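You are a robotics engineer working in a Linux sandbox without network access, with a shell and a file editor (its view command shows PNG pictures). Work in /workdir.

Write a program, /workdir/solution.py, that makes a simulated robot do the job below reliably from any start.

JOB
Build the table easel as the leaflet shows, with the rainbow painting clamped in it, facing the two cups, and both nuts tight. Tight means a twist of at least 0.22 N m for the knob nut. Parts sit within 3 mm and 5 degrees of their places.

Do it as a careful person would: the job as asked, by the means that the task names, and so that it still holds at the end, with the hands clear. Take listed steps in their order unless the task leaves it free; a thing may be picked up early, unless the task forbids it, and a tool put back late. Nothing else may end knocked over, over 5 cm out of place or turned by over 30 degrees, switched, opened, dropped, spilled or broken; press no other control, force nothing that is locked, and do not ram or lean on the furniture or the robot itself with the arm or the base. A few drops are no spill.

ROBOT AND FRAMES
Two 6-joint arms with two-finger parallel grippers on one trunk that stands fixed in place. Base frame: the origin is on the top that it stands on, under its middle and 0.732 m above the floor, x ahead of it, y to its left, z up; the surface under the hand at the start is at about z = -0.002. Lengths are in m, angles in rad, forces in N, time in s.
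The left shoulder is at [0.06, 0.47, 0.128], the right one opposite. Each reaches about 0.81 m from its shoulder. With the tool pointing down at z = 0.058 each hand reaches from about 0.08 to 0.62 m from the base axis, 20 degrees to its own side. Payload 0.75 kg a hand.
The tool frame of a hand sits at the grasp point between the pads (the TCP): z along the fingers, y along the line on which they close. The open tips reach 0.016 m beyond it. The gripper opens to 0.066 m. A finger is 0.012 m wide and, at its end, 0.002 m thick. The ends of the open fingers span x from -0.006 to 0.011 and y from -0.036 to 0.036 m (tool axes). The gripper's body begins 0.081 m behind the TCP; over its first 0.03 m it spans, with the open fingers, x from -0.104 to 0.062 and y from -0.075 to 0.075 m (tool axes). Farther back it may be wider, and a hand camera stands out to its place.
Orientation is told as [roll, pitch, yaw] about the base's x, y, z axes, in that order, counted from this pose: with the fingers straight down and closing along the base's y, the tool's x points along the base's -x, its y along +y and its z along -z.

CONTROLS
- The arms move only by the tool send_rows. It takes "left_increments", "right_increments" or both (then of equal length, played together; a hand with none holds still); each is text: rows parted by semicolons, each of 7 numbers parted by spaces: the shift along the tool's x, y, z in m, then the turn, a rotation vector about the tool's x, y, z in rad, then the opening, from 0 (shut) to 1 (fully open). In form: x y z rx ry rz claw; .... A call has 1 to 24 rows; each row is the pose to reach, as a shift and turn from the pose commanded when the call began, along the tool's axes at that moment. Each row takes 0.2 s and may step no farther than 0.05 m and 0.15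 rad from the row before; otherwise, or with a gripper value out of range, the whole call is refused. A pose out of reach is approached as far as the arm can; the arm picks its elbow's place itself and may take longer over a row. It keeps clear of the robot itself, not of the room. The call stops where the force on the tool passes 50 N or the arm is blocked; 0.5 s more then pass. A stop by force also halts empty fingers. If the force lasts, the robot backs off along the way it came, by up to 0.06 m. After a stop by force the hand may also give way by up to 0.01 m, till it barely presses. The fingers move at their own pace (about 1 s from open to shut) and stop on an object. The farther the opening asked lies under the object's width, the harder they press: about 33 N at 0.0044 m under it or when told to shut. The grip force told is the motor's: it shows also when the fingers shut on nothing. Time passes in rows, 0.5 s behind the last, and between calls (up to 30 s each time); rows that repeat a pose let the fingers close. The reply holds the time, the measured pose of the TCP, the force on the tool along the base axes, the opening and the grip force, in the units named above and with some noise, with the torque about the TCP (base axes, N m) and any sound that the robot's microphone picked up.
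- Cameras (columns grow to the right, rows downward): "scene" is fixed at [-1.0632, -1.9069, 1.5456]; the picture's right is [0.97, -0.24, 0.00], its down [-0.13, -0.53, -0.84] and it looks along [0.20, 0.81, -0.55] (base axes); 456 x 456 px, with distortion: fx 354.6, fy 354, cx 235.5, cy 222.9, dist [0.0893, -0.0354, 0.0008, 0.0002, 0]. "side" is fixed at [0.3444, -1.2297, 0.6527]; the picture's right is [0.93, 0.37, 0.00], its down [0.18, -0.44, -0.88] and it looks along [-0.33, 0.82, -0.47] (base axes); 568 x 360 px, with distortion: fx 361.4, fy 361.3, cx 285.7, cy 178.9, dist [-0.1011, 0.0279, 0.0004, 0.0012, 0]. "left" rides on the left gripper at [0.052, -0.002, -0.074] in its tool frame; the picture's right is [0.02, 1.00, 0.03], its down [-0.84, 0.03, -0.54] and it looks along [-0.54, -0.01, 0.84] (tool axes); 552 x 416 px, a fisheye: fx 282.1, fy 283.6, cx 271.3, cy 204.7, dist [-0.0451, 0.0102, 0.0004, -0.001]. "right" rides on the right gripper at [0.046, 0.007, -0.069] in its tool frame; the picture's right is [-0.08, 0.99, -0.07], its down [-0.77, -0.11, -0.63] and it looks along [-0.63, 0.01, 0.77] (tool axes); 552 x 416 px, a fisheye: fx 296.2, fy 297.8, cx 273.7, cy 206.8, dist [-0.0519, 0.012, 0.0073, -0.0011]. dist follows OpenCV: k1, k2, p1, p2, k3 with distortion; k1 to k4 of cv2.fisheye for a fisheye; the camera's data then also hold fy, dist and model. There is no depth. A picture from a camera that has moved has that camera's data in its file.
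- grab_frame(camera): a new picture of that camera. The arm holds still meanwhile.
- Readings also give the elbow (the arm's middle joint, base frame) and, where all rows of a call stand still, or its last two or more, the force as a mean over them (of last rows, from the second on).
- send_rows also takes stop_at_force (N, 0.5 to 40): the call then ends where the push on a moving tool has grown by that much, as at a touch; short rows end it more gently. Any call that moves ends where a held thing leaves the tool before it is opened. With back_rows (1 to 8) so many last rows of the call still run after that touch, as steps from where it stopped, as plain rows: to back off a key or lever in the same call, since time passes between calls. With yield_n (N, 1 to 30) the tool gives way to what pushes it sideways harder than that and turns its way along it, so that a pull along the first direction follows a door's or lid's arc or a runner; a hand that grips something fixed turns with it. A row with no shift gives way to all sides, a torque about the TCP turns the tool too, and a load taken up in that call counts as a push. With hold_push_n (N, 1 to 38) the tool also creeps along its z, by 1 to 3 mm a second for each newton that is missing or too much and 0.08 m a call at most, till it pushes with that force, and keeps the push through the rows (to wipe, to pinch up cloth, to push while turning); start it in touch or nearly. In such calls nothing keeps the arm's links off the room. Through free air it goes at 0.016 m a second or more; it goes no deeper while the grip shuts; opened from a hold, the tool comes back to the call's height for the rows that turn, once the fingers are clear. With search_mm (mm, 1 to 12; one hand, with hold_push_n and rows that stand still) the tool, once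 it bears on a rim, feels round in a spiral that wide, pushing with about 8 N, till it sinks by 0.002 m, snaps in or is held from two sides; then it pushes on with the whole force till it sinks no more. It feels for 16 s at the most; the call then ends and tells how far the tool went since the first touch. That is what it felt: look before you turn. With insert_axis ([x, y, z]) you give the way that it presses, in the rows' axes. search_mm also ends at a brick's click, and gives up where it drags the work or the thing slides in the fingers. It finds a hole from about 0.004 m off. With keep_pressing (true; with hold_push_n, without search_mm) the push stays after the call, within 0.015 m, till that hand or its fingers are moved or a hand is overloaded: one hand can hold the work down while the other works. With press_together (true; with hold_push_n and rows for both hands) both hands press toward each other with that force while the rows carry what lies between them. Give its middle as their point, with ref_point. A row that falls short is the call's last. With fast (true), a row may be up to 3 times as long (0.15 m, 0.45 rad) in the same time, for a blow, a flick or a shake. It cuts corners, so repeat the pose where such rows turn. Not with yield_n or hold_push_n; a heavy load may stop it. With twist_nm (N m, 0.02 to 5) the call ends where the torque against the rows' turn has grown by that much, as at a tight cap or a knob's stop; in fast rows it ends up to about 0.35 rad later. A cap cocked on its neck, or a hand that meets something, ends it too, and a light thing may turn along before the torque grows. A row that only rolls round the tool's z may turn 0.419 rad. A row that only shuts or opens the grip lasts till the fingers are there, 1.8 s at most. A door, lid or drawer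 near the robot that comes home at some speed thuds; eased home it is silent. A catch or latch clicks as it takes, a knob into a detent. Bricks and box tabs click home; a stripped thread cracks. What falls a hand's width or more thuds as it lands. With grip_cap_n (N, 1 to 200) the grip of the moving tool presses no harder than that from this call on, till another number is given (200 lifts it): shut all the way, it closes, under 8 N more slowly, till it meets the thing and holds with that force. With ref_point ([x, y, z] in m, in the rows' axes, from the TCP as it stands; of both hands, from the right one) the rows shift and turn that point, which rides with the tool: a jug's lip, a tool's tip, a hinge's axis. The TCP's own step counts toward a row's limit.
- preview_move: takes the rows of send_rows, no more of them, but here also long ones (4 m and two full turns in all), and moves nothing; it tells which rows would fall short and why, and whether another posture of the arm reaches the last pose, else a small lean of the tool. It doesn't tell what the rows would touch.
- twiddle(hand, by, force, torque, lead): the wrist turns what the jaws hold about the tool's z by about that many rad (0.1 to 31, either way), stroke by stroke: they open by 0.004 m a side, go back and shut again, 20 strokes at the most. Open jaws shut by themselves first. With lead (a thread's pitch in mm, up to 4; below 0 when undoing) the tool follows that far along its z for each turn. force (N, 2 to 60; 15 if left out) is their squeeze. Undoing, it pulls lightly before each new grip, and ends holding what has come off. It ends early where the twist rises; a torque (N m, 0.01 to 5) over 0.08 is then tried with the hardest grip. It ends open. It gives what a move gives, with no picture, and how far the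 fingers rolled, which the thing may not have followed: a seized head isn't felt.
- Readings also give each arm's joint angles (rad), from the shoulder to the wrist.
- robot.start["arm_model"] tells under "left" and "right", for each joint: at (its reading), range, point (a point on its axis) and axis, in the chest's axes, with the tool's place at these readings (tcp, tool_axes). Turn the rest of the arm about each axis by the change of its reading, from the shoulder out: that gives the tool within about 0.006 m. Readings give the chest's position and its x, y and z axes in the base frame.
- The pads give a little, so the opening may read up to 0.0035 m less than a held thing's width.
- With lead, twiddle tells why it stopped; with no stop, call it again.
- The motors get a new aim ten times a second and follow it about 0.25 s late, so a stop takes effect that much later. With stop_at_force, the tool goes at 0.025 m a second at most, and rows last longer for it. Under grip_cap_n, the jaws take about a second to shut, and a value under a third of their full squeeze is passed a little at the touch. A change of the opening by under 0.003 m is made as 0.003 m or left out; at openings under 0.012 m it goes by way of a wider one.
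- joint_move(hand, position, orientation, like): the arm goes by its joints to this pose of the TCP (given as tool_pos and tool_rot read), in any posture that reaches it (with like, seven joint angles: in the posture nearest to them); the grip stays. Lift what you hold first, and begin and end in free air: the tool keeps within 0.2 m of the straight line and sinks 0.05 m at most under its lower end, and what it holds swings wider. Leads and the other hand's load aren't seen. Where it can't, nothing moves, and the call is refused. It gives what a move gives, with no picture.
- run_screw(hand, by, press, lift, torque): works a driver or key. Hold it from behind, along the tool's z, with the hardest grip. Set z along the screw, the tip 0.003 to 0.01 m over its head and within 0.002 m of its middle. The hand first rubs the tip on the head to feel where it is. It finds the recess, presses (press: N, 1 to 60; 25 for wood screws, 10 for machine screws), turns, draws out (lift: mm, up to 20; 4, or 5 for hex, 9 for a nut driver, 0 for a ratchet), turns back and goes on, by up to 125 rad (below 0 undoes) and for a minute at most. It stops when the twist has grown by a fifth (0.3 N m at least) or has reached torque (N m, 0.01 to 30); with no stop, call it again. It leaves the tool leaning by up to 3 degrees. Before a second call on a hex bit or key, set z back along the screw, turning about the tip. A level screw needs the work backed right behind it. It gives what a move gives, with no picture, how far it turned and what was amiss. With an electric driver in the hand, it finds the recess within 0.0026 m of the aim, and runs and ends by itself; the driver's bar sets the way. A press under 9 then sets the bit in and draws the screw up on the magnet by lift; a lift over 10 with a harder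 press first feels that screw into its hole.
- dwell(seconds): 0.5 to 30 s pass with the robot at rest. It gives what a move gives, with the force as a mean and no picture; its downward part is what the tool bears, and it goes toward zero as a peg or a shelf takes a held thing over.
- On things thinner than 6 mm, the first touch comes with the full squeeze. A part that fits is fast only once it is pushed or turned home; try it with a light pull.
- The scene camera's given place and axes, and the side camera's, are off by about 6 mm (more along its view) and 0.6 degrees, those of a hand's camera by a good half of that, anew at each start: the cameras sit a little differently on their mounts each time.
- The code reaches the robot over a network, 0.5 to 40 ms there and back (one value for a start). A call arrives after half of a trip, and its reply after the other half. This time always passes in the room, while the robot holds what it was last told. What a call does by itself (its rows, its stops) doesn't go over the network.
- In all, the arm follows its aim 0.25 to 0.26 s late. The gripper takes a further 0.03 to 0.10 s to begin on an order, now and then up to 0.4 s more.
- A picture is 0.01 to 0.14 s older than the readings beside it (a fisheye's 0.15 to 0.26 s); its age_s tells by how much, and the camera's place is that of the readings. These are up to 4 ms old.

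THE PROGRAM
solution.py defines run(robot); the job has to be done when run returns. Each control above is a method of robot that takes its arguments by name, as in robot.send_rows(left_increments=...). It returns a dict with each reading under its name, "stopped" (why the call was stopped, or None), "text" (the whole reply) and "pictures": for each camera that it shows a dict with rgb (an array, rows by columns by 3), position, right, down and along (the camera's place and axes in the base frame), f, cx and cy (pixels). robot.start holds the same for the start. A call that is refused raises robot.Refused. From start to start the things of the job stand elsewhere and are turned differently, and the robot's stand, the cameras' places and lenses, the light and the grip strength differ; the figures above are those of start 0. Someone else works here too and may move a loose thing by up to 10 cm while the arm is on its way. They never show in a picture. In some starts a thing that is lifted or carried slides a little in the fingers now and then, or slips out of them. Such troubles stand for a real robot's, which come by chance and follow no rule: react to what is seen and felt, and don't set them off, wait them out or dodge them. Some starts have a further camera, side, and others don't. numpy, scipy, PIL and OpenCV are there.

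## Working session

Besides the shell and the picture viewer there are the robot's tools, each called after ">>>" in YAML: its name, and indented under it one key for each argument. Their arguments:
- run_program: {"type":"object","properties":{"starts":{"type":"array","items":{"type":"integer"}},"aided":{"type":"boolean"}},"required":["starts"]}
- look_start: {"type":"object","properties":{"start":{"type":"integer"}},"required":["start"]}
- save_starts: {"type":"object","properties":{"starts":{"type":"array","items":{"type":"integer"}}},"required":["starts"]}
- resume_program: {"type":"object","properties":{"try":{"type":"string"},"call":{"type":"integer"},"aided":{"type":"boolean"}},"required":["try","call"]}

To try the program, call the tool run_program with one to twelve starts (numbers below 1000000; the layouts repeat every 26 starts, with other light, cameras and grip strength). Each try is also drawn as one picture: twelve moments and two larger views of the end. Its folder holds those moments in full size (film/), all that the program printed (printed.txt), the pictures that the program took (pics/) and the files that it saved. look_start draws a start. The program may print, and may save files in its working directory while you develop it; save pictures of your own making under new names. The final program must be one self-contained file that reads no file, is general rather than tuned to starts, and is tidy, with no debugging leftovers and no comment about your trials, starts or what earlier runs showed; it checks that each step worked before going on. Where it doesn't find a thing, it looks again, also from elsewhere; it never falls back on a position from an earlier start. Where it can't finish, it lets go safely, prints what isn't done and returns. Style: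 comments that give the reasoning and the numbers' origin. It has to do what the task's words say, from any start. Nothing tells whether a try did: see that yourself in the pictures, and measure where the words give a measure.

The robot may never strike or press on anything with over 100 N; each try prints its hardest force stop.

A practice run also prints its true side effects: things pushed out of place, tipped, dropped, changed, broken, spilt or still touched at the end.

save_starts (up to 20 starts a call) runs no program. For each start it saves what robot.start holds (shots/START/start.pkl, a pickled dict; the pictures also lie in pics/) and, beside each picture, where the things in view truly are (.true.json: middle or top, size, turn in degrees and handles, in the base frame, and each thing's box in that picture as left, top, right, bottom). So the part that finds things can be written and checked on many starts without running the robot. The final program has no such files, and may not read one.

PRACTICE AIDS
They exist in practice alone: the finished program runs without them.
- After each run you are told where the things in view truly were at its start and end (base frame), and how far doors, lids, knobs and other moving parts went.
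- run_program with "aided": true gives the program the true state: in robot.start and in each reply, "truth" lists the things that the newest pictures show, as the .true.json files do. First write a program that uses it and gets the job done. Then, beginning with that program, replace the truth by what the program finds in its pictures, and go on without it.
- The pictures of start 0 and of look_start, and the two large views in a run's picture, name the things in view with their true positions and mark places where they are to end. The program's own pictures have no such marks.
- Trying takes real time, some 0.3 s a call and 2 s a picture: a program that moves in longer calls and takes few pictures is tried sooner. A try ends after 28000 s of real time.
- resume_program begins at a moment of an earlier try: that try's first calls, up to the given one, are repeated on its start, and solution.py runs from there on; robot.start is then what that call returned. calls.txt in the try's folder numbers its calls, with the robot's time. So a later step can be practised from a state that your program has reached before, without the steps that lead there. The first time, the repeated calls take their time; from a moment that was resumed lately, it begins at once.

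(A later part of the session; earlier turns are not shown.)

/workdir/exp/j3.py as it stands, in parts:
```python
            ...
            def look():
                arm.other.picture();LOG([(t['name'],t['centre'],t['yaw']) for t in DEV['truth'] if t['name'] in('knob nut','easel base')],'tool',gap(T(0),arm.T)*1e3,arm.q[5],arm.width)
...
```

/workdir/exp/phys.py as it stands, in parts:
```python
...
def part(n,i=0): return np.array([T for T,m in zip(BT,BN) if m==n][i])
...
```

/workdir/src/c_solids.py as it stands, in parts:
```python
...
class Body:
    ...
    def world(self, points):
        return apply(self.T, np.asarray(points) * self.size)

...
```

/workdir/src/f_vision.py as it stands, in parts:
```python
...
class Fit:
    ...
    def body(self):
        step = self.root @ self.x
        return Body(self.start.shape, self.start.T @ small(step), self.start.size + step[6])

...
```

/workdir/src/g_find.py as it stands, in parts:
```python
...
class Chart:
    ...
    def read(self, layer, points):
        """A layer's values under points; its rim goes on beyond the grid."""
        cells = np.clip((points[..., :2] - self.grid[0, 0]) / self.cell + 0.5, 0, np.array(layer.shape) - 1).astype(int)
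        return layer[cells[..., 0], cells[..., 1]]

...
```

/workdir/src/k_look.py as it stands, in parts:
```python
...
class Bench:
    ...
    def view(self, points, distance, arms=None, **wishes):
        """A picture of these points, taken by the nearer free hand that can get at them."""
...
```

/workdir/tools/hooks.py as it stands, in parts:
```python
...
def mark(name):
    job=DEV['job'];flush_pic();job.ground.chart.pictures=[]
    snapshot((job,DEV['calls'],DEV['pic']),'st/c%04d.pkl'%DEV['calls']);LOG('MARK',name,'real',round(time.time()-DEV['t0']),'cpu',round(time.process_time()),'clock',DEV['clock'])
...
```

```bash
cd /workdir && cat src/j_plan.py src/k_look.py
```

```text
# ----------------------------------------------------------------------------
# The kinds of parts: how they lie, where they are held, and where they go
# ----------------------------------------------------------------------------

def ring(count, axis=Z):
    return [turn(axis * 2 * math.pi * i / count) for i in range(count)]


class Kind:
    """rests: how such a part usually lies. alike: turns that leave it the same. guides: its points that
    have to meet their counterparts, in mm. pinches: point, closing axis, width, the side that the fingers
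    come from (or any), and a cost. From that side the tips end 7 mm past the point, however the hand leans.
    """

    def __init__(self, name, shape, rests, alike, guides, pinches):
        self.name, self.shape, self.alike, self.guides = name, shape, np.array(alike), np.array(guides) * MM
        self.rests = [Rest(shape, *rest) for rest in rests]
        grasps = {}
        for (point, closing, width, side, cost), same, sign in itertools.product(pinches, alike, (1, -1)):
            square = pose(frame(np.roll(closing, 1), np.cross(sign * closing, np.roll(closing, 1))))
            for tool in ring(24, closing) @ square:
                across, _, ahead = -side @ tool[:3, :3]
                if ahead > -0.01:
                    T = same @ moved(tool, (point + side * (7 * ahead + 6 * abs(across) - 7)) * MM)
                    grasps[(T.round(5) + 0.0).tobytes()] = T, width * MM, cost
        self.pads, self.widths, self.costs = [np.array(column) for column in zip(*grasps.values())]

    def grasps(self, size):
        """The tool's pose in the part's axes for each grasp."""
        return scaled(self.pads, size) @ shift(*-PAD)

    def openings(self, size):
        return np.minimum(self.widths * size + 12 * MM, OPEN)


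def scaled(T, size):
    T = np.array(T)
    T[..., :3, 3] *= size
    return T


FLAT, SAME, ANY = (0.3, 0.3), ring(1), np.zeros(3)
ENDS_AND_FACES = [a @ b for a in ring(2) for b in ring(2, X)]
MIDDLE, HOLES = [(0, 0, 0)], [(x, 0, 0) for x in POSTS]
KINDS = {kind.name: kind for kind in (
    Kind("base", BASE, [(Z,)], SAME, MIDDLE,
         [((x, y, z), X, 22, Z, cost) for x in (-89.25, 89.25) for y, z, cost in ((54, 13, 0), (-75, 23, 1))]),
    Kind("clamp bar", CLAMP_BAR, [(Z, -1, (3, 5))], SAME, HOLES,
         [((x, -13, 9), Y, 54, Z, abs(x) / 100) for x in (0, -22, 22, -42, 42, -72, 72)]),
    Kind("ledge", LEDGE, [(Z,)], SAME, HOLES,
         [((x, 1.5, 24), Y, 25, Z, abs(x) / 40) for x in (0, -30, 30, -56, 56, -66, 66, -76, 76)]),
    Kind("upright", UPRIGHT, [(X, 14, (4, 3)), (X, 2, (4, 3))], ring(2), MIDDLE,
         [(2 * side + z * Z, closing, width, side, abs(z - 115) / 50)
          for z in (100, 115, 135, 160) for closing, width, side in ((Y, 14, ANY), (X, 20, Y))]),
    Kind("foot rail", FOOT_RAIL, [(Z, 0, FLAT, 2)], ENDS_AND_FACES, HOLES,
         [((x, 0, 1.5), Y, 32, Z, x / 60) for x in (0, 30, 56, 66, 76)] + [((0, 4, 0), Z, 16, Y, 0)]),
    Kind("painting", PAINTING, [(Z, 5, (4, 1)), (Y, 2, (3, 4), 2), (-Y, 2, (3, 4))], SAME, [(x, 0, -51) for x in POSTS],
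         [((x, 0, z), Y, 16, ANY, abs(x) / 100) for x in (0, -26, 26, -52, 52) for z in (-40, 0, 40) if z or abs(x) > 50]),
    Kind("head rail", HEAD_RAIL, [(Z, 0, FLAT, 2)], ENDS_AND_FACES, HOLES,
         [((x, 0, 3.3), Y, 26, Z, x / 100) for x in (0, 20, 38)] + [((0, 3, 0), Z, 12, Y, 0)]),
    Kind("nut", NUT, [(Z, 0, FLAT, 0)], [a @ b for a in ring(12) for b in ring(2, X)], MIDDLE, [((0, 0, 2.5), Y, 30, Z, 0)]),
    Kind("cup", CUP, [(Z, 0, FLAT, 0)], ring(12), MIDDLE, [((0, 0, 20), Y, 36, ANY, 0)]),
    # The tips have to pass a peg's axis, but stay above the rails of its cradle, 5 mm below that.
    Kind("peg", PEG, [(X, 8, (1.5, 1))], ring(24), [(0, 0, 19)], [((4.2, 0, -13), Y, 16, X, 0)]),
)}


class Part(Thing):
    def __init__(self, belief, kind):
        super().__init__(belief, kind.name, kind.shape)
        self.kind, self.seat = kind, None


class Seat:
    """A part's place on the base, in mm. It goes in along way for depth mm, and has to be well aimed for the
    first narrows of them. hosts are the seats of the parts that its guides meet; without any, that is the base.
    """

    def __init__(self, base, name, place, depth, narrows, hosts=(), way=-Z, R=None):
        self.base, self.kind, self.local, self.part = base, KINDS[name], pose(R, np.array(place) * MM), None
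        self.lengths, self.hosts, self.local_way = np.array([depth, narrows]) * MM, hosts, way

    @property
    def T(self):
        return self.base.T @ scaled(self.local, self.base.belief.size)

    @property
    def way(self):
        return self.base.T[:3, :3] @ self.local_way

    @property
    def depth(self):
        return self.lengths[0] * self.base.belief.size

    @property
    def narrows(self):
        return self.lengths[1] * self.base.belief.size

    def guides(self, T):
        return apply(T, self.kind.guides * self.base.belief.size)

    def before(self, distance):
        """The part's pose this far short of home, given that its hosts stand loosely and may lean."""
        T = moved(self.T, -distance * self.way)
        if not self.hosts:
            return T
        ideal = self.guides(T)
        real = np.array([apply(host.part.T @ inv(host.T), point) for host, point in zip(self.hosts, ideal)])
        skew = wrap(heading(real[-1] - real[0]) - heading(ideal[-1] - ideal[0]))
        return nudged(T, np.r_[(real - ideal).mean(0), skew * Z])


def leaflet_steps(base):
    """The seats, step by step. Each height follows from the parts below it."""
    tip, peg, shoulder = SOCKET_FLOOR + np.array([STUD_TIP, PEG_HOLE, SHOULDER])
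    ledge = peg + 8
    groove, clamp, over = ledge + 14, ledge + 14 + 102, tip - shoulder + 10
    uprights = [Seat(base, "upright", (x, 0, SOCKET_FLOOR), BEAM_TOP - SOCKET_FLOOR, 8) for x in POSTS]
    shelf = [Seat(base, "ledge", (0, 0, ledge), tip - ledge, over, uprights)]
    return [uprights,
            [Seat(base, "foot rail", (0, 0, BEAM_TOP + 8), tip - BEAM_TOP, over, uprights)],
            [Seat(base, "peg", (72 * side, 0, peg), 19, 6, [upright], -side * X, frame(-side * X, Z))
             for side, upright in zip((-1, 1), uprights)],
            shelf,
            [Seat(base, "painting", (0, -20, groove + 51), 18, 14, shelf * 2)],
            [Seat(base, "clamp bar", (0, 0, clamp), tip - clamp, over, uprights)],
            [Seat(base, "head rail", (0, 0, shoulder + 6), tip - shoulder, 8, uprights)],
            [Seat(base, "nut", (x, 0, shoulder + 19), tip - shoulder - 12, 3, [upright]) for x, upright in zip(POSTS, uprights)],
            [Seat(base, "cup", (x, y, RECESS_FLOOR), TRAY_TOP - RECESS_FLOOR, 4) for x, y in RECESSES]]


STANDOFF = 30 * MM      # free moves begin and end this far from a grasp or a seat


def strain(margin):
    """The cost of working this near to a joint's limit."""
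    return np.where(margin > 0.04, 0.05 / np.maximum(margin, 0.04), np.inf)


def withdrawal(T):
    """The way by which open fingers leave a part: back along the tool, and up."""
    return unit(Z - T[..., :3, 2])


class Handling:
    """Which arm takes a part and how, and where it has to be set down on the way to be taken anew.

    Costs are tables by arm and grasp; infinite means that it can't be done.
    """

    def __init__(self, part, arms, ground):
        self.part, self.arms, self.ground, self.size = part, arms, ground, part.belief.size
        self.grasps, self.openings = part.kind.grasps(self.size), part.kind.openings(self.size)
        self.spaces = [Space(arm, ground, but=[part], other_arm=False) for arm in arms]
        body, self.holding = Body(part.shape, np.eye(4), self.size), np.tile(part.kind.costs, (len(arms), 1)).astype(float)
        for (a, arm), g in itertools.product(enumerate(arms), range(len(self.grasps))):
            balls = arm.hand_balls(self.openings[g])
            if (body.distance(apply(self.grasps[g], balls[:, :3])) < balls[:, 3] + 1 * MM).any():
                self.holding[a, g] = np.inf

    def at(self, poses, shifts, allowed=None):
        """Costs of holding the part at each of these poses and at these shifts from it, and of letting go there."""
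        allowed = np.isfinite(self.holding if allowed is None else self.holding + allowed)
        costs = np.full((len(poses), *allowed.shape), np.inf)
        for (a, space), opening in itertools.product(enumerate(self.spaces), set(self.openings)):
            g = np.flatnonzero(allowed[a] & (self.openings == opening))
            if not len(g):
                continue
            tools = (np.array(poses)[:, None] @ self.grasps[g]).reshape(-1, 4, 4)
            _, first, same = np.unique(tools.reshape(-1, 16).round(4) + 0.0, axis=0, return_index=True, return_inverse=True)
            tools = np.array([tools[first]] * (len(shifts) + 3))
            tools[3:, :, :3, 3] += np.array(shifts)[:, None]
            tools[1:3, :, :3, 3] += np.multiply.outer([0.4 * STANDOFF, STANDOFF], withdrawal(tools[0]))
            postures, margin = space.arm.postures(tools)
            cost = strain(margin.min(0)) + np.where(np.ptp(postures, axis=0).max(1) > 2, np.inf, 0)
            gaps = np.full(len(cost), 1.0)
            for stage in postures:
                k = np.flatnonzero(np.isfinite(cost) & (gaps > 1.2 * MM))
                if len(k):
                    gaps[k] = np.minimum(gaps[k], space.clearance(stage[k], opening, reaching_in=True))
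            cost += np.where(gaps > 1.2 * MM, 1 * MM / np.maximum(gaps, MM), np.inf)
            lack = -space.arm.kin.elbow_room(tools[0])
            for k in np.flatnonzero(np.isfinite(cost) & (lack > 0)):
                cost[k] += lack[k] / (20 * MM) if space.arm.allowed(postures[0, k], opening) else np.inf
            costs[:, a, g] = cost[same.ravel()].reshape(len(poses), -1)
        return costs

    def slant(self, poses):
        """On the table, a grasp from straight above is the surest."""
        return 1 + (np.array(poses)[:, None] @ self.grasps)[:, None, :, 2, 2]

    def on_table(self, T, allowed=None):
        return (self.at([T], [1.5 * STANDOFF * Z], allowed) + self.slant([T]))[0]

    def in_seat(self, seat, allowed=None):
        """Costs for each of the part's alike poses in a seat."""
        back = np.linspace(0, seat.depth + STANDOFF, 3 + int(seat.depth / 0.03))[1:]
        return self.at(seat.T @ self.part.kind.alike, np.outer(back, -seat.way), allowed)

    def spots(self, random, keep_out=()):
        """Poses in which the part could be set down, and the costs of holding it there going by reach alone."""
        chart, part = self.ground.chart, self.part
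        points = np.dstack([chart.grid, np.zeros(chart.grid.shape[:2])])
        room = self.ground.room
        for body in [*part.belief.bodies(but=[part]), *keep_out]:
            room = np.minimum(room, body.distance(points + min(body.middle[2], 15 * MM) * Z))
        free = chart.grid[(room > 20 * MM) & (points[..., 0] > 0.05) & (points[..., 0] < 0.55) & (abs(points[..., 1]) < 0.5)]
        rests = [Rest(part.shape, rest.R[2]) for rest in part.kind.rests]
        poses = np.array([rests[i % len(rests)].at(xy, random.uniform(0, 2 * math.pi), self.size)
                          for i, xy in enumerate(random.choice(free, 3000))])
        outline = part.shape.sparse * self.size @ poses[:, :3, :3].transpose(0, 2, 1) + poses[:, None, :3, 3]
        room = chart.read(room, outline).min(1)
        k = np.flatnonzero(room > 12 * MM)[:500]
        costs = np.full((len(k), *self.holding.shape), np.inf)
        for a, arm in enumerate(self.arms):
            tools, balls = poses[k, None] @ self.grasps, arm.hand_balls(OPEN)
            ok = np.isfinite(self.holding[a]) & (tools[..., 2, 2] < 0.1)
            ok[ok] = (tools[ok][:, 2, :3] @ balls[:, :3].T + tools[ok][:, 2, 3:] - balls[:, 3]).min(1) > 1.2 * MM
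            costs[:, a][ok] = strain(np.minimum(*[arm.postures(shift(z=up) @ tools[ok])[1] for up in (0, 0.06)]) - 0.04)
        return poses[k], costs + self.slant(poses[k]) + (15 * MM / room[k])[:, None, None]

    def onward(self, spots, finish):
        """For each spot, the cost of going on from it, given the costs of finishing with each grasp."""
        return (spots + self.holding + finish).min((1, 2)) + 3      # each setting down counts as a poor grasp


# ----------------------------------------------------------------------------
# Moving about and looking
# ----------------------------------------------------------------------------

PAIRS = ("upright", "nut", "cup", "peg")
PARKED = -20       # degrees: turned outward, an arm is out of the other's way
# Inward turn, reach, height, tilt and roll of the first pictures: a near ring and a far one. The hands
# stay as high as they start, and roll so that the fingers don't hide the same things each time.
SURVEY = ([(inward, 0.2, 0.28, -20, roll) for inward, roll in ((-35, 0), (10, 20), (50, -20), (92, 0))]
          + [(inward, 0.33, 0.29, -3, roll) for inward, roll in ((80, 20), (55, -20), (28, 20), (0, -20), (-28, 0))])


class Bench:
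    """The robot at its table, and all that it knows of what lies there."""

    def __init__(self, robot):
        self.belief, self.ground, self.random = Belief(), Ground(), np.random.default_rng(0)
        self.arms = [Arm(robot, self.belief, side) for side in ("left", "right")]
        self.arms[1].other, self.arms[0].other = self.arms
        self.parts = [Part(self.belief, kind) for kind in KINDS.values() for _ in range(1 + (kind.name in PAIRS))]
        self.base = self.parts[0]
        self.belief.fixed = [Body(shape, shift(*arm.kin.shoulder[:2])) for arm in self.arms for shape in (ARM_PLATE, ARM_COLUMN)]
        self.belief.fixed += [Body(MAST, np.eye(4)), Body(WALL, np.eye(4))]

    def go(self, arm, posture):
        arm.regain_aim()
        for margin in (20 * MM, 12 * MM, 5 * MM):
            path = Space(arm, self.ground).path(arm.posture, posture, margin, self.random)
            if path:
                arm.trim = np.zeros(6)
                return arm.follow(path, 0.7 if arm.load else 1)
        raise Trouble(f"the {arm.side} arm finds no clear way")

    def park(self, arm):
        if travel(arm.posture, arm.above(PARKED)) > 0.1:
            self.go(arm, arm.above(PARKED))

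    def view(self, points, distance, arms=None, **wishes):
        """A picture of these points, taken by the nearer free hand that can get at them."""
        free = arms or [arm for arm in self.arms if not arm.load]
        for farther, arm in itertools.product((1, 1.3, 1.7), sorted(free, key=lambda a: norm(points.mean(0) - a.kin.shoulder))):
            space = Space(arm, self.ground, other_arm=bool(arm.other.load))
            for posture in space.viewpoints(points, farther * distance, self.random, **wishes)[:1]:
                if not arm.other.load:
                    self.park(arm.other)
                self.go(arm, posture)
                if arm.opening < OPEN:
                    arm.grip(OPEN)
                return arm.picture()
        raise Trouble("no hand finds a place to look from")

    def track(self, picture, part, slack=((0.1, 0.05), (3, 3))):
        """Fit a part where it is thought to be; failing that, allow for ever more movement (mm, degrees).

        Tells how well it fits, or None if the picture shows too little of it.
        """
        before, best = self.belief.save(), (0, None)
        for i, (mm, degrees) in enumerate(slack):
            part.may_have_moved(mm, degrees)
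            fit = Fit(picture, part)
            if fit.count < 12 and i == 0:
                return None
            # The least movement that explains the picture is the likeliest.
            quality = fit.quality and fit.quality * fit.colour_match() - 0.04 * i - 0.1 * max(0, norm(fit.x) - 4)
            LOG("  fit", part.name, mm, fit.count, round(quality, 2), round(norm(fit.x), 1), level=2)
            if quality > best[0]:
                fit.accept()
                best = quality, self.belief.save()
            self.belief.restore(before)
            if quality > 0.8:
                break
        if best[0] > 0.5:
            self.belief.restore(best[1])
        return best[0]

    def review(self, picture, but=()):
        """Fit the large parts nearby: they tell where the camera is."""
        for part in self.parts:
            if part.known and part not in but and part is not picture.arm.other.load and prominence(picture, part.body) > 0.5:
                self.track(picture, part)

    def detect(self, part, pictures, low=BENCH[0], high=BENCH[1], least=0.58):
        chart = Chart(pictures, np.maximum(low, BENCH[0]), np.minimum(high, BENCH[1]))
        candidates = [c for rest in part.kind.rests for c in chart.candidates(rest, self.belief.size, 8)]
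        return choose(part, sorted(candidates, key=lambda c: -c[0])[:12], pictures, least=least)

    def survey(self):
        """Find everything, and learn the arms' errors from seeing the same parts in many postures."""
        for arm in self.arms:
            self.park(arm)
        pictures = []
        for arm in self.arms:
            for place in SURVEY:
                self.go(arm, arm.above(*place))
                pictures.append(arm.picture())
            learn_camera(arm, pictures[-len(SURVEY):])
        # Till the errors are known the pictures disagree by centimetres, so the base is sought in each alone.
        rest, unlearnt = self.base.kind.rests[0], self.belief.cov.copy()
        candidates = [c for picture in pictures for c in Chart([picture], *BENCH, 6 * MM).candidates(rest, 1, 2)]
        if not choose(self.base, sorted(candidates, key=lambda c: -c[0])[:8], pictures, mm=30):
            raise Trouble("the base is nowhere to be seen")
        # That first step was too large for a linear filter: keep where it led, but learn the certainty anew.
        self.belief.cov = unlearnt
        rest.put(self.base, self.base.T, 30, 8)
        examine(self.base, pictures, 10)
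        self.belief.fixed += find_leaflets(pictures)
        for part in self.parts[1:]:
            self.detect(part, pictures)
        self.ground.update(pictures, self.belief.bodies())
        for arm in self.arms:
            eyes = []
            for _ in range(4):
                picture = self.view(self.base.body.world(BASE.sparse), 0.22, [arm], unlike=eyes)
                self.review(picture)
                eyes.append(picture.eye)

    def inspect(self, part):
        """Look at a loose part from close by. If it has been moved, or was never found, search for it."""
        if part.known:
            middle, distance = part.body.middle, 0.1 + part.shape.radius
            picture = self.view(part.body.world(part.shape.sparse), distance, elevation=(45, 85))
            self.review(picture, but=[part])
            # From afar a part's two ends can be mixed up, so other poses get their chance too.
            quality = self.track(picture, part) or 0
            if self.detect(part, [picture], middle[:2] - 0.06, middle[:2] + 0.06, max(0.6, quality + 0.04)) or quality > 0.6:
                return
            LOG("lost", part.name, quality)
        self.search(part)

    def search(self, part):
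        """Look round where the part was last, then all over the table."""
        places = [np.array([x, y, 0]) for y in np.linspace(-0.56, 0.56, 6) for x in (0.13, 0.35, 0.57)]
        last = part.body.middle * [1, 1, 0]
        places = [last] * 3 * part.known + sorted(places, key=lambda place: norm(place - last))
        part.known, pictures = False, []
        for place in places:
            patch = place + 0.1 * np.array([[x, y, 0.2] for x in (-1, 0, 1) for y in (-1, 0, 1)])
            try:
                pictures.append(self.view(patch, 0.24, elevation=(50, 88), unlike=[p.eye for p in pictures[-2:]]))
            except Trouble:
                continue
            self.review(pictures[-1])
            if self.detect(part, pictures[-3:], place[:2] - 0.25, place[:2] + 0.25):
                return
        raise Trouble(f"a {part.name} is nowhere to be seen")
```

```bash
cd /workdir && cat src/l_hand.py src/m_job.py tools/hooks.py exp/j1.py exp/j3.py tools/res tools/build.py
```

```text
# ----------------------------------------------------------------------------
# Taking, setting down and fitting parts
# ----------------------------------------------------------------------------

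IN_HAND = ((0.7, 0.7), (5, 8), (8, 30))      # mm and degrees by which a held part may have slid


class Fitter(Bench):

    def take(self, arm, part, grasp):
        """Close a hand on a part, looking at it twice more on the way in."""
        size = self.belief.size
        hold, opening = part.kind.grasps(size)[grasp], part.kind.openings(size)[grasp]
        out = withdrawal(part.T @ hold)
        LOG("take", arm.side, part.name, part.kind.pads[grasp][:3, 3] * 1e3, hold[:3, 2], hold[:3, 0])
        self.park(arm.other)
        arm.grip(opening)
        self.go(arm, arm.postures(moved(part.T @ hold, STANDOFF * out))[0])
        near = 18 * MM      # from here the tips still pass over the part
        for _ in range(2):
            picture = arm.picture()
            self.review(picture, but=[part])
            quality = self.track(picture, part)
            if quality is not None and quality < 0.4:
                raise Trouble(f"the {part.name} is no longer where it was")
            start = moved(part.T @ hold, near * out)
            if max(arm.miss(start, [PAD], out)) > 2 * MM:
                arm.settle(start, -out, [PAD], 1 * MM)
        gone = arm.glide(start, -out, near, 6 * MM, push=4 * MM)
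        if gone > near - 3 * MM:
            arm.grip(0)
        LOG("gone", round(gone * 1e3, 1), "width", arm.width)
        # The pads give by up to 3.5 mm.
        if not -4.5 * MM < arm.width - part.kind.widths[grasp] * size < 1 * MM:
            self.let_go(arm, opening)
            raise Trouble(f"the fingers didn't close on the {part.name}")
        # Closing centres the part between the pads and squares it to them.
        pad = hold @ shift(*PAD)
        actual = pad @ small(gap(np.eye(4), inv(part.T @ pad) @ arm.T @ shift(*PAD)) * [1, 0, 1, 0, 1, 0])
        part.put(arm.T @ shift(*PAD) @ inv(actual), spread((1.5, 0.3, 1.5), (1.5, 2, 1), actual), arm)
        arm.load, arm.release = part, opening

    def lift(self, arm):
        arm.straight(moved(arm.T, 1.5 * STANDOFF * Z))
        self.check_hold(arm)

    def check_hold(self, arm, picture=None):
        picture = picture or arm.picture()
        self.review(picture, but=[arm.load])
        return self.track(picture, arm.load, IN_HAND)

    def let_go(self, arm, opening):
        """Open the hand and draw it back."""
        arm.load = None
        arm.wish = arm.posture      # take the push off first, or the hand would spring forward
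        arm.grip(opening)
        arm.straight(moved(arm.T, STANDOFF * withdrawal(arm.T)), 0.2)

    def set_down(self, arm, T):
        part = arm.load
        self.go(arm, arm.postures(moved(T, 1.5 * STANDOFF * Z) @ inv(part.value))[0])
        self.check_hold(arm)
        start = moved(T, 10 * MM * Z) @ inv(part.value)
        arm.settle(start, -Z, [PAD], 2 * MM)
        arm.glide(start, -Z, 11 * MM, 4 * MM, push=3 * MM)
        Rest(part.shape, T[2, :3]).put(part, T, 3, 3)
        self.let_go(arm, arm.release)

    def fetch(self, seats):
        """Take up the part, with the grasp, that suits one of these seats best. Tells the arm and the seat."""
        kind = seats[0].kind
        loose = [part for part in self.parts if part.kind is kind and not part.seat]
        if not any(part.known for part in loose):
            self.search(loose[0])
        # Of two alike parts, the one farther in goes first, and to the seat that is farther from them both.
        part = min((part for part in loose if part.known), key=lambda part: abs(part.T[1, 3]))
        seat = max(seats, key=lambda seat: sum(norm(gap(seat.T, other.T)[:3]) for other in loose if other is not part))
        for _ in range(5):
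            self.inspect(part)
            handling = Handling(part, self.arms, self.ground)
            here = handling.on_table(part.T) + handling.holding
            finish = handling.in_seat(seat).min(0)
            poses, spots = handling.spots(self.random)
            onward = handling.onward(spots, finish)
            for _ in range(2):
                onward = np.minimum(onward, handling.onward(spots, (spots + onward[:, None, None]).min(0)))
            direct, by_table = here + finish, here + spots + onward[:, None, None]
            LOG("fetch", part.name, "direct", direct.min(), "by table", by_table.min(), "here", here.min(), "finish", finish.min())
            if np.isfinite(direct.min()) and direct.min() <= by_table.min():
                a, grasp = np.unravel_index(direct.argmin(), direct.shape)
                self.take(self.arms[a], part, grasp)
                self.lift(self.arms[a])
                return self.arms[a], seat
            self.shift_part(handling, poses, by_table)
        raise Trouble(f"no grasp of the {part.name} suits its place")

    def shift_part(self, handling, poses, costs):
        """Carry a part to the cheapest of these spots at which the hand has room."""
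        for k in np.argsort(costs.min((1, 2)))[:60]:
            checked = costs[k] + handling.on_table(poses[k], costs[k]) / 100
            if checked.min() < costs[k].min() + 1:
                a, grasp = np.unravel_index(checked.argmin(), checked.shape)
                self.take(self.arms[a], handling.part, grasp)
                self.lift(self.arms[a])
                return self.set_down(self.arms[a], poses[k])
        raise Trouble(f"the {handling.part.name} can't be taken where it lies")

    def doubt(self, part, seat):
        """How unsure it is, across the way in, where a held part's guides are against what they are to meet."""
        across, doubts = np.eye(3) - np.outer(seat.way, seat.way), []
        for point, host in zip(seat.guides(seat.before(seat.depth)), [host.part for host in seat.hosts] or [self.base]):
            A = across @ twists(shift(*-point))[:3] @ (part.jacobian() - host.jacobian())
            doubts.append(math.sqrt(np.trace(A @ self.belief.cov @ A.T)))
        return max(doubts)

    def watch(self, arm, seat, eyes):
        """Have the other hand look at the held part and its seat together: then the arms' errors drop out."""
        mouth = seat.guides(seat.before(seat.depth))
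        points = (mouth[:, None] + 14 * MM * np.vstack([np.eye(3), -np.eye(3)])).reshape(-1, 3)
        picture = self.view(points, 0.11 + norm(mouth[-1] - mouth[0]) / 3, elevation=(5, 70), unlike=eyes[-2:])
        eyes.append(picture.eye)
        self.check_hold(arm, picture)

    def insert(self, arm, seat):
        """Bring the held part into its seat, and keep hold of it. Tells how far short of home it stopped."""
        part, space = arm.load, Space(arm, self.ground, but=[arm.load], other_arm=False)
        stages = np.array([seat.before(back) for back in np.linspace(0, seat.depth + STANDOFF, 6)])
        postures, margin = arm.postures(stages[:, None] @ part.kind.alike @ inv(part.value))
        gaps = np.min([space.clearance(stage, arm.release, reaching_in=True) for stage in postures], 0)
        costs = strain(margin.min(0) + 0.03) + np.where(gaps > 0, 1 * MM / (abs(gaps) + 0.2 * MM), np.inf)
        if not np.isfinite(costs.min()):
            raise Trouble(f"as it is held now, the {part.name} can't be put in")
        part.relabel(inv(part.kind.alike[costs.argmin()]))
        self.go(arm, postures[-1, costs.argmin()])

        def tool(back):
            return seat.before(back) @ inv(part.value)

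        eyes, run_up = [], 5 * MM
        for attempt in range(5):
            self.check_hold(arm)
            for look in range(5):
                guides = seat.guides(part.value)
                across, along = arm.miss(tool(seat.depth + run_up), guides, seat.way)
                LOG("insert miss", round(across * 1e3, 1), round(along * 1e3, 1), "doubt", round(self.doubt(part, seat) * 1e3, 2))
                if across > 0.7 * MM or along > 3 * MM:
                    arm.settle(tool(seat.depth + run_up), seat.way, guides, (0.5 if look else 1.5) * MM)
                if look and across < 3 * MM and self.doubt(part, seat) < (0.4 + 0.15 * look) * MM:
                    break
                self.watch(arm, seat, eyes)
            start = tool(seat.depth + run_up)
            gone = arm.glide(start, seat.way, run_up + seat.narrows, 3 * MM, push=6 * MM) - run_up
            LOG("entered", round(gone * 1e3, 1), "of", round(seat.narrows * 1e3, 1))
            if gone > seat.narrows - 1 * MM:
                break
            self.check_hold(arm, arm.other.picture())
            LOG("blocked at", gap(seat.before(seat.depth), part.T) * 1e3, DEV['reply'][arm.side + '_contact_force'])
            arm.straight(start, 0.1)
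        else:
            raise Trouble(f"the {part.name} doesn't go in")
        short = -arm.glide(tool(0), seat.way, 1 * MM, 8 * MM)
        LOG("short", round(short * 1e3, 1))
        return short


# ----------------------------------------------------------------------------
# The job
# ----------------------------------------------------------------------------

FOOTPRINT = Shape([box(100, (-112, 70), (0, BEAM_TOP))], step=12 * MM)
# Where the beam should stand for both hands to reach every seat (m ahead of the robot), going by the
# grasp planner: with the cups toward the robot, and with the cups away from it.
STANDS = ((-90 * DEG, 0.22, 0.29), (90 * DEG, 0.19, 0.26))


class Job(Fitter):

    def __init__(self, robot):
        super().__init__(robot)
        self.steps = leaflet_steps(self.base)

    def misplacement(self, places):
        """0 for the best place (x, y, yaw) of the base, 1 at the edge of those that will do."""
        x, y, yaw = np.moveaxis(places, -1, 0)
        return np.min([np.linalg.norm([(2 * x - near - far) / (far - near), y / 0.05, wrap(yaw - facing) / (20 * DEG)], axis=0)
                       for facing, near, far in STANDS], 0)

    def base_route(self):
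        """Poses through which to slide the base to a good place, past the boards and as few parts as can be."""
        chart, size, base = self.ground.chart, self.belief.size, self.base
        points = np.dstack([chart.grid, np.full(chart.grid.shape[:2], 10 * MM)])
        fixed = np.min([self.ground.clutter] + [body.distance(points) for body in self.belief.fixed], 0)
        fixed -= ndimage.distance_transform_edt(fixed <= 0) * chart.cell
        loose = [part for part in self.parts[1:] if part.known and not part.seat]
        layers = [fixed] + [part.body.distance(points * [1, 1, 0] + part.body.middle * Z) for part in loose]
        rim = FOOTPRINT.points[FOOTPRINT.points[:, 2] == 0] @ [size, size * 1j, 0]
        now = np.r_[base.T[:2, 3], heading(base.T[:3, 0])]

        def along(routes):
            corners = np.concatenate([np.tile(now, (len(routes), 1, 1)), routes.reshape(-1, 3, 3)], 1)
            return np.concatenate([np.linspace(corners[:, i], corners[:, i + 1], 7, axis=1) for i in range(3)], 1)

        def cost(routes):
            places = along(routes)
            swept = (places[..., :2] @ [1, 1j])[..., None] + rim * np.exp(1j * places[..., 2:])
            cells = np.stack([swept.real, swept.imag], -1)
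            gaps = np.array([chart.read(layer, cells).min(2) for layer in layers])
            lack = np.maximum(np.minimum(gaps[:, :, :1] - 2 * MM, 12 * MM) - gaps, 0).max(2)
            length = abs(np.diff(swept, axis=1)).max(2).sum(1)
            return lack[0] / (3 * MM) + (lack[1:] > 0).sum(0) + 2 * self.misplacement(places[:, -1]) ** 2 + 3 * length, lack

        facing, near, far = self.random.choice(STANDS, 1500).T
        ends = np.c_[self.random.uniform(near, far), 0 * near, now[2] + wrap(facing - now[2])]
        shares = np.sort(np.c_[self.random.uniform(size=(len(ends), 3, 2)), np.ones((len(ends), 3, 1))]).transpose(0, 2, 1)
        routes = (now + shares * (ends - now)[:, None]).reshape(-1, 9)
        route = seek(lambda routes: cost(routes)[0], routes, [0.04, 0.04, 0.2] * 2 + [0.02, 0.02, 0.1], self.random)
        LOG("route", now, route, cost(route[None])[0], cost(route[None])[1].ravel() * 1e3)
        return ([shift(x, y) @ turn(yaw * Z) for x, y, yaw in along(route[None])[0]],
                [part for part, lack in zip(loose, cost(route[None])[1][1:, 0]) if lack > 0])

    def place_base(self):
        """The tops of the uprights are within both hands' reach only with the base near the robot and square to it."""
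        for _ in range(12):
            if self.misplacement(np.r_[self.base.T[:2, 3], heading(self.base.T[:3, 0])]) < 1.2:
                return
            route, in_the_way = self.base_route()
            if in_the_way:
                self.inspect(in_the_way[0])
                handling = Handling(in_the_way[0], self.arms, self.ground)
                poses, spots = handling.spots(self.random, [Body(FOOTPRINT, T, 1.3 * self.belief.size) for T in route[::2]])
                self.shift_part(handling, poses, spots + handling.on_table(handling.part.T) + handling.holding)
            else:
                self.slide_base(route)
        raise Trouble("the base can't be brought within reach")

    def slide_base(self, route):
        """Slide the base by a side rail, as far along the route as one grasp allows."""
        handling = Handling(self.base, self.arms, self.ground)
        costs = np.maximum.accumulate(handling.at(route, [0 * Z]) + handling.slant(route) + handling.holding)
        last = np.isfinite(costs.min((1, 2))).sum() - 1
        if last < 1:
            raise Trouble("no hand can get hold of the base")
        a, grasp = np.unravel_index(costs[last].argmin(), costs[last].shape)
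        arm = self.arms[a]
        self.take(arm, self.base, grasp)
        hold = inv(route[0]) @ arm.T
        arm.follow(arm.postures(np.array(route[:last + 1]) @ hold)[0], 0.25)
        self.base.kind.rests[0].put(self.base, route[last], 6, 4)
        self.let_go(arm, arm.release)
        self.inspect(self.base)

    def fit(self, seats):
        arm, seat = self.fetch(seats)
        part = arm.load
        self.insert(arm, seat)
        part.put(seat.before(0), spread(0.5, 0.5), self.base)
        part.seat, seat.part = seat, part
        self.let_go(arm, arm.release)
        picture = self.view(part.body.world(part.shape.sparse), 0.1 + part.shape.radius, elevation=(10, 70))
        self.review(picture, but=[part])
        quality = self.track(picture, part)
        LOG("SEATED", part.name, quality, gap(seat.T, part.T) * 1e3, level=0)
# ---- development hooks (not part of the final program)
import pickle,os,sys,time,traceback,io
np.set_printoptions(precision=2,suppress=True,linewidth=200)
DEV=dict(calls=0,pic=0,t0=time.time(),log=None,truth={},pending=None,clock=0)
def LOG(*a,level=1):
    if DEV['log'] is None: DEV['log']=open('log.txt','w')
    print('%d|%4d'%(level,DEV['calls']),*a,file=DEV['log'],flush=True)
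    if level==0: print(*a)
class Proxy:
    def __init__(s,r): s.r=r;s.start=r.start;s.Refused=r.Refused
    def __getattr__(s,n):
        def f(**k):
            DEV['calls']+=1;o=getattr(s.r,n)(**k);DEV['reply']=o if 'left_width' in o else DEV.get('reply');DEV['clock']=o.get('clock',DEV['clock'])
            if n=='grab_frame': DEV['truth']=o.get('truth') or []
            elif n!='preview_move':
                x=[l for l in o['text'].split('\n') if 'joints allow' not in l and not l.startswith(('left_','right_','chest','clock','truth')) and l.strip()]
                if x: LOG('SAID',n,x,o['stopped'])
            return o
        return f
def _globals():
    G={id(v):k for k,v in globals().items() if isinstance(v,Shape)};G.update({id(v):'KINDS[%r]'%k for k,v in KINDS.items()});return G
def snapshot(obj,path):
    G=_globals()
    class P(pickle.Pickler):
        def persistent_id(s,o):
            if isinstance(o,Proxy): return 'DEV["robot"]'
            if isinstance(o,type) and globals().get(o.__name__) is o: return o.__name__
            return G.get(id(o))
    P(open(path,'wb')).dump(obj)
def unsnap(path):
    class U(pickle.Unpickler):
        def persistent_load(s,k): return eval(k)
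    return U(open(path,'rb')).load()
def flush_pic():
    """Save the last picture with the state after it was used."""
    if DEV['pending']:
        n,p,tr=DEV['pending'];DEV['pending']=None;job=DEV['job'];c,rgb,g=p.cache,p.rgb,job.ground
        p.cache,p.rgb,job.ground={},rgb.astype(np.uint8),None
        snapshot((p,job,tr),'st/p%03d.pkl'%n);p.cache,p.rgb,job.ground=c,rgb,g
_pic,_call=Arm.picture,Arm.call
def picture(s):
    flush_pic();p=_pic(s);DEV['pic']+=1;LOG('PIC',DEV['pic'],s.side);DEV['pending']=(DEV['pic'],p,DEV['truth']);return p
def call(s,*a,**k): flush_pic();return _call(s,*a,**k)
Arm.picture,Arm.call=picture,call
def mark(name):
    job=DEV['job'];flush_pic();job.ground.chart.pictures=[]
    snapshot((job,DEV['calls'],DEV['pic']),'st/c%04d.pkl'%DEV['calls']);LOG('MARK',name,'real',round(time.time()-DEV['t0']),'cpu',round(time.process_time()),'clock',DEV['clock'])
def begin(robot):
    os.makedirs('st',exist_ok=True);DEV['robot']=Proxy(robot)
    if RESUME and robot.start.get('clock',1)>0: DEV['job'],DEV['calls'],DEV['pic']=unsnap(RESUME)
    else: DEV['job']=Job(DEV['robot'])
    return DEV['job']
RESUME=None
def run(robot):
    job=begin(robot)
    try:
        if not job.base.known:
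            job.survey();mark('surveyed');LOG([p.name for p in job.parts if not p.known],level=0)
        job.place_base()
        for seats in job.steps:
            while [s for s in seats if not s.part]:
                mark(seats[0].kind.name);job.fit([s for s in seats if not s.part])
        mark('end')
    except Exception: LOG(traceback.format_exc()[-500:],level=0)
    flush_pic()
def run(robot):
    job=begin(robot)
    try:
        for seat in job.steps[7]:
            part=seat.part
            best=None
            for arm in job.arms:
                space=Space(arm,job.ground,but=[part],other_arm=False)
                tools=np.array([pose(r[:3,:3]@TOOL_DOWN,seat.before(0)[:3,3]+12*MM*Z) for r in ring(24)])
                q,m=arm.postures(tools);q2,m2=arm.postures(shift(z=.025)@tools)
                LOG(arm.side,m.max(),m2.max(),space.clearance(q,.045,True)*1e3)
                k=np.argmin(abs(q[:,5]))
                if best is None or m2[k]>best[0]: best=m2[k],arm,tools[k,:3,:3]
            _,arm,R=best
            T=lambda up: pose(R,seat.before(0)[:3,3]+(12*MM+up)*Z)
            job.park(arm.other);arm.grip(.044);job.go(arm,arm.postures(T(.025))[0])
            for i in range(2):
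                job.review(arm.picture());arm.settle(T(.022),-Z,[PAD],.5*MM)
            LOG(arm.glide(T(.022),-Z,.019,5*MM))
            def look():
                arm.other.picture();LOG([(t['name'],t['centre'],t['yaw']) for t in DEV['truth'] if t['name'] in('knob nut','easel base')],'tool',gap(T(0),arm.T)*1e3,arm.q[5],arm.width)
            job.view(part.body.world(part.shape.sparse),.3,[arm.other],elevation=(0,40));look();mark('at nut')
            for by in (3,6,12,20,20):
                o=arm.call('twiddle',hand=arm.side,by=by,lead=1.0,torque=0.3,force=20);look()
            arm.grip(.044);arm.straight(T(.025))
    except Exception: LOG(traceback.format_exc()[-500:],level=0)
    flush_pic()
#!/bin/bash
# res RUN CALL [exp] : build a dev program that resumes from that checkpoint
d=$(ls -d /workdir/runs/$1* | tail -1)
printf "RESUME='%s/st/c%04d.pkl'\n" $d $2 > /workdir/tmp/resume.py
python3 /workdir/tools/build.py dev /workdir/tools/hooks.py /workdir/tmp/resume.py ${3:-/workdir/exp/j1.py}
#!/usr/bin/env python3
"""build.py final | dev [extra.py ...]"""
import sys,glob,re,py_compile
s=''.join(open(f).read() for f in sorted(glob.glob('/workdir/src/*.py')))
if sys.argv[1]=='final':
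    s=''.join(l for l in s.splitlines(True) if not re.match(r'\s*LOG\(',l))
    assert 'LOG(' not in s
else:
    s+=''.join('\n\n'+open(f).read() for f in sys.argv[2:])
open('/workdir/solution.py','w').write(s);py_compile.compile('/workdir/solution.py',doraise=True);print(len(s.splitlines()),'lines')
```

```bash
cd /workdir && python3 - <<'E'
s=open('exp/j3.py').read()
s=s.replace("job.view(part.body.world(part.shape.sparse),.3,[arm.other],elevation=(0,40));look();mark('at nut')","arm.load=part;job.view(part.body.world(part.shape.sparse),.2,[arm.other],elevation=(0,30));arm.load=None;look();mark('at nut')")
open('exp/j3.py','w').write(s)
E
tools/res 022 1004 exp/j3.py; cat tools/lgs tools/lg tools/off.py; ls runs
```

```text
2186 lines
#!/bin/bash
/workdir/tools/lg "$@" | sed -E 's/([0-9]\.[0-9]{2})[0-9]+/\1/g' | cut -c1-150 | awk '/PIC/{printf "[%s%s] ",$3,substr($4,1,1);next}/ settle /{printf "s%s(%s) ",$3,$4;next}/insert miss/{printf "m%s/d%s ",$4,$7;next}{$1=$1;print}'
#!/bin/bash
# lg RUN from_call [to_call] [level]
d=$(ls -d /workdir/runs/$1* | tail -1)
awk -F'|' -v a=${2:-0} -v b=${3:-99999} -v l=${4:-1} '{n=$2+0} ($1+0<=l && n>=a && n<=b && $1 ~ /^[0-9]$/) {print substr($0,3,230)}' $d/log.txt
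"""Offline access to dev runs: from off import *; job=ck('016_start9',151); show('016_start9',[43,44])"""
import sys,glob,os;sys.path.insert(0,'/workdir/tools')
exec(open('/workdir/tools/dev.py').read())
class Fake:
    Refused=Exception
    def preview_move(s,**k): return {'text':''}
DEV={'robot':Fake()}
def rundir(r): return sorted(glob.glob(f'/workdir/runs/{r}*'))[-1]
def unsnap(path):
    class U(pickle.Unpickler):
        def persistent_load(s,k): return eval(k)
    return U(open(path,'rb')).load()
def ck(r,n=None): return unsnap(f'{rundir(r)}/st/c{n:04d}.pkl' if n else sorted(glob.glob(rundir(r)+'/st/c*'))[-1])[0]
def pic(r,n):
    p,job,tr=unsnap(f'{rundir(r)}/st/p{n:03d}.pkl');p.rgb=p.rgb.astype(np.float32)
    if glob.glob(rundir(r)+'/st/c*'): job.ground=ck(r).ground
    return p,job,tr
def show(r,ns,cols=2,f=1.5,raw=False,crop=None):
    ims=[]
    for n in ns:
        p,job,tr=pic(r,n)
        im=cv2.resize(p.rgb.astype(np.uint8),None,fx=f,fy=f,interpolation=cv2.INTER_CUBIC) if raw else overlay(p,job.belief,f,mask=False)
        if crop: im=im[::-1,::-1][int(crop[1]*f):int(crop[3]*f),int(crop[0]*f):int(crop[2]*f)][::-1,::-1]
        ims.append(im)
    sheet(ims,min(cols,len(ims)),labels=list(ns))
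if __name__=='__main__':
    a=sys.argv;show(a[1],eval('list(%s)'%a[2]) if 'range' in a[2] else [int(x) for x in a[2].split(',')],**eval('dict(%s)'%(a[3] if len(a)>3 else '')))
003_start4
004_start4
006_start4
007_start0
007_start1
007_start10
007_start11
007_start2
007_start3
007_start4
007_start5
007_start6
007_start7
007_start8
007_start9
008_start4
009_start4
010_start4
011_start4
012_start4
013_start4
014_start4
015_start5
015_start7
016_start9
017_start9
018_start4
018_start9
019_start4
019_start9
020_start9
021_start9
022_start9
023_start9
```

>>> resume_program:
  try: "022_start9"
  call: 1004
  aided: true

```text
start 9: the program ran to its end; ended at 1857 s after 30 calls; force stops 0; side effects: the hand isn't clear of ea post1; picture: runs/024_start9/film.png
truly, at the start (base frame, m): easel base middle [0.289, 0.021, 0.012], turned 108.0 degrees; upright middle [0.324, 0.325, 0.019], turned -36.0 degrees; upright middle [0.359, 0.308, 0.019], turned 49.0 degrees; ledge peg middle [0.197, -0.338, 0.009], turned -135.0 degrees; ledge peg middle [0.153, -0.273, 0.009], turned -31.0 degrees; foot rail middle [0.245, 0.292, 0.001], turned -88.0 degrees; ledge middle [0.305, -0.208, 0.01], turned -84.0 degrees; rainbow painting middle [0.446, 0.331, 0.053], turned 97.0 degrees; clamp bar middle [0.455, -0.233, 0.007], turned -99.0 degrees; head rail middle [0.485, -0.417, -0.001], turned -42.0 degrees; steel cup middle [0.339, -0.351, 0.009], turned -36.0 degrees; steel cup middle [0.322, -0.551, 0.009], turned -60.0 degrees; knob nut middle [0.059, 0.313, 0.0], turned -24.0 degrees; knob nut middle [0.08, 0.213, 0.0], turned 28.0 degrees; leaflet middle [0.615, -0.01, 0.132], turned -85.0 degrees; top block middle [0.333, -0.614, 0.003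], turned -74.0 degrees
truly, at the end (base frame, m): easel base middle [0.253, 0.008, 0.012], turned 94.0 degrees; upright middle [0.229, 0.069, 0.128], turned -86.0 degrees; upright middle [0.238, -0.057, 0.128], turned -86.0 degrees; ledge peg middle [0.238, -0.073, 0.069], turned 2.0 degrees; ledge peg middle [0.227, 0.086, 0.069], turned 0.0 degrees; foot rail middle [0.232, 0.006, 0.038], turned 94.0 degrees; ledge middle [0.246, 0.007, 0.093], turned 94.0 degrees; rainbow painting middle [0.254, 0.007, 0.143], turned 94.0 degrees; clamp bar middle [0.248, 0.008, 0.197], turned 94.0 degrees; head rail middle [0.235, 0.007, 0.235], turned -87.0 degrees; steel cup middle [0.339, -0.351, 0.009], turned -36.0 degrees; steel cup middle [0.322, -0.551, 0.009], turned -60.0 degrees; knob nut middle [0.23, 0.07, 0.255], turned 133.0 degrees; knob nut middle [0.239, -0.057, 0.255], turned 34.0 degrees; peg board middle [0.15, -0.274, -0.002], turned 125.0 degrees; leaflet middle [0.615, -0.01, 0.132], turned -85.0 degrees
Traceback (most recent call last):
  File "solution.py", line 2184, in run
    arm.grip(.044);arm.straight(T(.025))
                   ~~~~~~~~~~~~^^^^^^^^^
  File "solution.py", line 1281, in straight
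    raise Trouble(f"the {self.side} arm can't reach that far")
<run_path>.Trouble: the right arm can't reach that far
```

```bash
cd /workdir && cut -c1-700 runs/024_start9/log.txt; ls runs/024_start9 runs/024_start9/st
```

```text
1|1004 left -0.37048193475065405 -0.46392869450744323 [-9.74 -9.57 -9.74 -9.66 -8.37 -3.23  0.05  0.11 -2.82 -7.36 -9.91 -9.76 -9.85 -9.69 -9.6  -9.77 -5.52 -1.54  0.62 -1.   -4.95 -9.97 -9.82 -9.88]
1|1004 right 0.31662472371692824 0.24519396317056869 [1.36 1.21 1.25 2.1  2.59 5.52 8.76 7.7  3.95 2.83 1.44 1.7  1.57 1.42 1.28 1.3  1.65 5.49 8.79 7.75 4.19 1.79 1.34 1.52]
1|1008 PIC 154 right
2|1008   fit base 0.1 139 0.91 1.3
2|1008   fit clamp bar 0.1 176 0.67 3.2
2|1008   fit clamp bar 3 95 0.76 1.1
2|1008   fit ledge 0.1 40 0.86 0.3
2|1008   fit head rail 0.1 101 0.9 1.8
2|1008   fit nut 0.1 69 0.81 1.9
2|1008   fit cup 0.1 37 0.99 0.7
2|1008   fit peg 0.1 18 1.0 1.0
1|1011 settle 3 0.4 0.5
1|1012 PIC 155 right
2|1012   fit base 0.1 137 0.87 0.7
2|1012   fit clamp bar 0.1 161 0.7 1.3
2|1012   fit clamp bar 3 111 0.83 0.3
2|1012   fit ledge 0.1 36 0.86 0.1
2|1012   fit head rail 0.1 99 0.88 1.0
2|1012   fit nut 0.1 71 0.76 0.9
2|1012   fit nut 3 69 0.73 0.6
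2|1012   fit cup 0.1 31 0.94 0.6
1|1014 settle 2 0.4 0.5
2|1015   glide 5.0 [-0.1 -0.5 -4.9  2.  -4.   1.8] [5.5, 10.0, 5.1]
2|1016   glide 10.0 [-0.6 -0.3 -6.7  0.4 -0.2  2.7] [2.2, 6.8, 4.0]
2|1017   glide 12.0 [-1.2  0.5 -9.  -0.5  0.3  5.7] [3.4, 7.7, 5.0]
2|1018   glide 14.0 [ -0.8   1.5 -14.2  -2.3   1.1   5.6] [4.1, 9.0, 4.8]
2|1019   glide 18.8 [ -1.2   0.4 -18.9  -1.4   0.7   5.5] [4.6, 9.9, 4.9]
1|1019 0.018871790542864808
1|1022 PIC 156 left
1|1023 PIC 157 left
1|1023 [('easel base', [0.253, 0.007, 0.012], 94.0), ('knob nut', [0.23, 0.069, 0.255], 133.0), ('knob nut', [0.239, -0.057, 0.255], -148.0)] tool [-1.24  0.44  3.13 -1.39  0.72  5.46] 0.058 0.0441
1|1023 MARK at nut real 20 cpu 2 clock 1626.7
1|1024 SAID twiddle ['fingers rolled: 2.67', 'strokes: 5', 'stopped: the arm has no room for the strokes'] the arm has no room for the strokes
1|1025 PIC 158 left
1|1025 [('easel base', [0.253, 0.007, 0.012], 94.0), ('knob nut', [0.234, 0.071, 0.255], 133.0), ('knob nut', [0.236, -0.056, 0.255], 62.0)] tool [   -4.3      2.1     -2.64   -16.01     4.34 -2970.14] 3.039 0.0315
1|1026 SAID twiddle ['fingers rolled: 0.052', 'strokes: 3', 'stopped: the arm has no room for the strokes'] the arm has no room for the strokes
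1|1027 PIC 159 left
1|1027 [('easel base', [0.253, 0.007, 0.012], 94.0), ('knob nut', [0.232, 0.069, 0.255], 133.0), ('knob nut', [0.236, -0.057, 0.255], 61.0)] tool [   -4.76     1.32    -7.89   -16.65    -8.98 -2976.21] 3.046 0.0321
1|1028 SAID twiddle ['fingers rolled: 0.716', 'strokes: 3'] None
1|1029 PIC 160 left
1|1029 [('easel base', [0.253, 0.008, 0.012], 94.0), ('knob nut', [0.23, 0.069, 0.255], 133.0), ('knob nut', [0.238, -0.057, 0.255], 33.0)] tool [   -3.78    -3.06   -16.92   -39.99    -8.08 -2986.02] 3.046 0.0659
1|1030 SAID twiddle ['stopped: the force on the tool changed by as much as was asked; the commanded pose is now the measured one', 'fingers rolled: 0.017', 'strokes: 1'] the force on the tool changed by as much as was asked; the commanded pose is now the measured one
1|1031 PIC 161 left
1|1031 [('easel base', [0.253, 0.008, 0.012], 94.0), ('knob nut', [0.23, 0.069, 0.255], 133.0), ('knob nut', [0.239, -0.057, 0.255], 34.0)] tool [   -1.35    -2.35     6.31   -56.75   -34.58 -2987.12] 3.046 0.0659
1|1032 SAID twiddle ['fingers rolled: 0.052', 'strokes: 3'] None
1|1033 PIC 162 left
1|1033 [('easel base', [0.253, 0.008, 0.012], 94.0), ('knob nut', [0.23, 0.07, 0.255], 133.0), ('knob nut', [0.239, -0.057, 0.255], 34.0)] tool [   -0.49    -2.91   -15.17   -70.7    -45.69 -2991.94] 3.046 0.0659
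0|1034 Traceback (most recent call last):
  File "solution.py", line 2184, in run
    arm.grip(.044);arm.straight(T(.025))
                   ~~~~~~~~~~~~^^^^^^^^^
  File "solution.py", line 1281, in straight
    raise Trouble(f"the {self.side} arm can't reach that far")
<run_path>.Trouble: the right arm can't reach that far

runs/024_start9:
calls.txt
film
film.png
log.txt
pics
printed.txt
solution.py
st

runs/024_start9/st:
c1023.pkl
p154.pkl
p155.pkl
p156.pkl
p157.pkl
p158.pkl
p159.pkl
p160.pkl
p161.pkl
p162.pkl
```

```bash
cd /workdir && export OMP_NUM_THREADS=1 OPENBLAS_NUM_THREADS=1 && python3 tools/off.py 024 157,158,159,160,161,162 "f=1.2,cols=3,raw=True" && tail -12 runs/024_start9/calls.txt | cut -c1-250
```

```text
1023 1626.7 s grab_frame
1024 1657.8 s twiddle
1025 1657.8 s grab_frame
1026 1685.8 s twiddle
1027 1685.8 s grab_frame
1028 1748.5 s twiddle
1029 1748.6 s grab_frame
1030 1792.1 s twiddle
1031 1792.1 s grab_frame
1032 1855.4 s twiddle
1033 1855.5 s grab_frame
1034 1856.8 s send_rows
```

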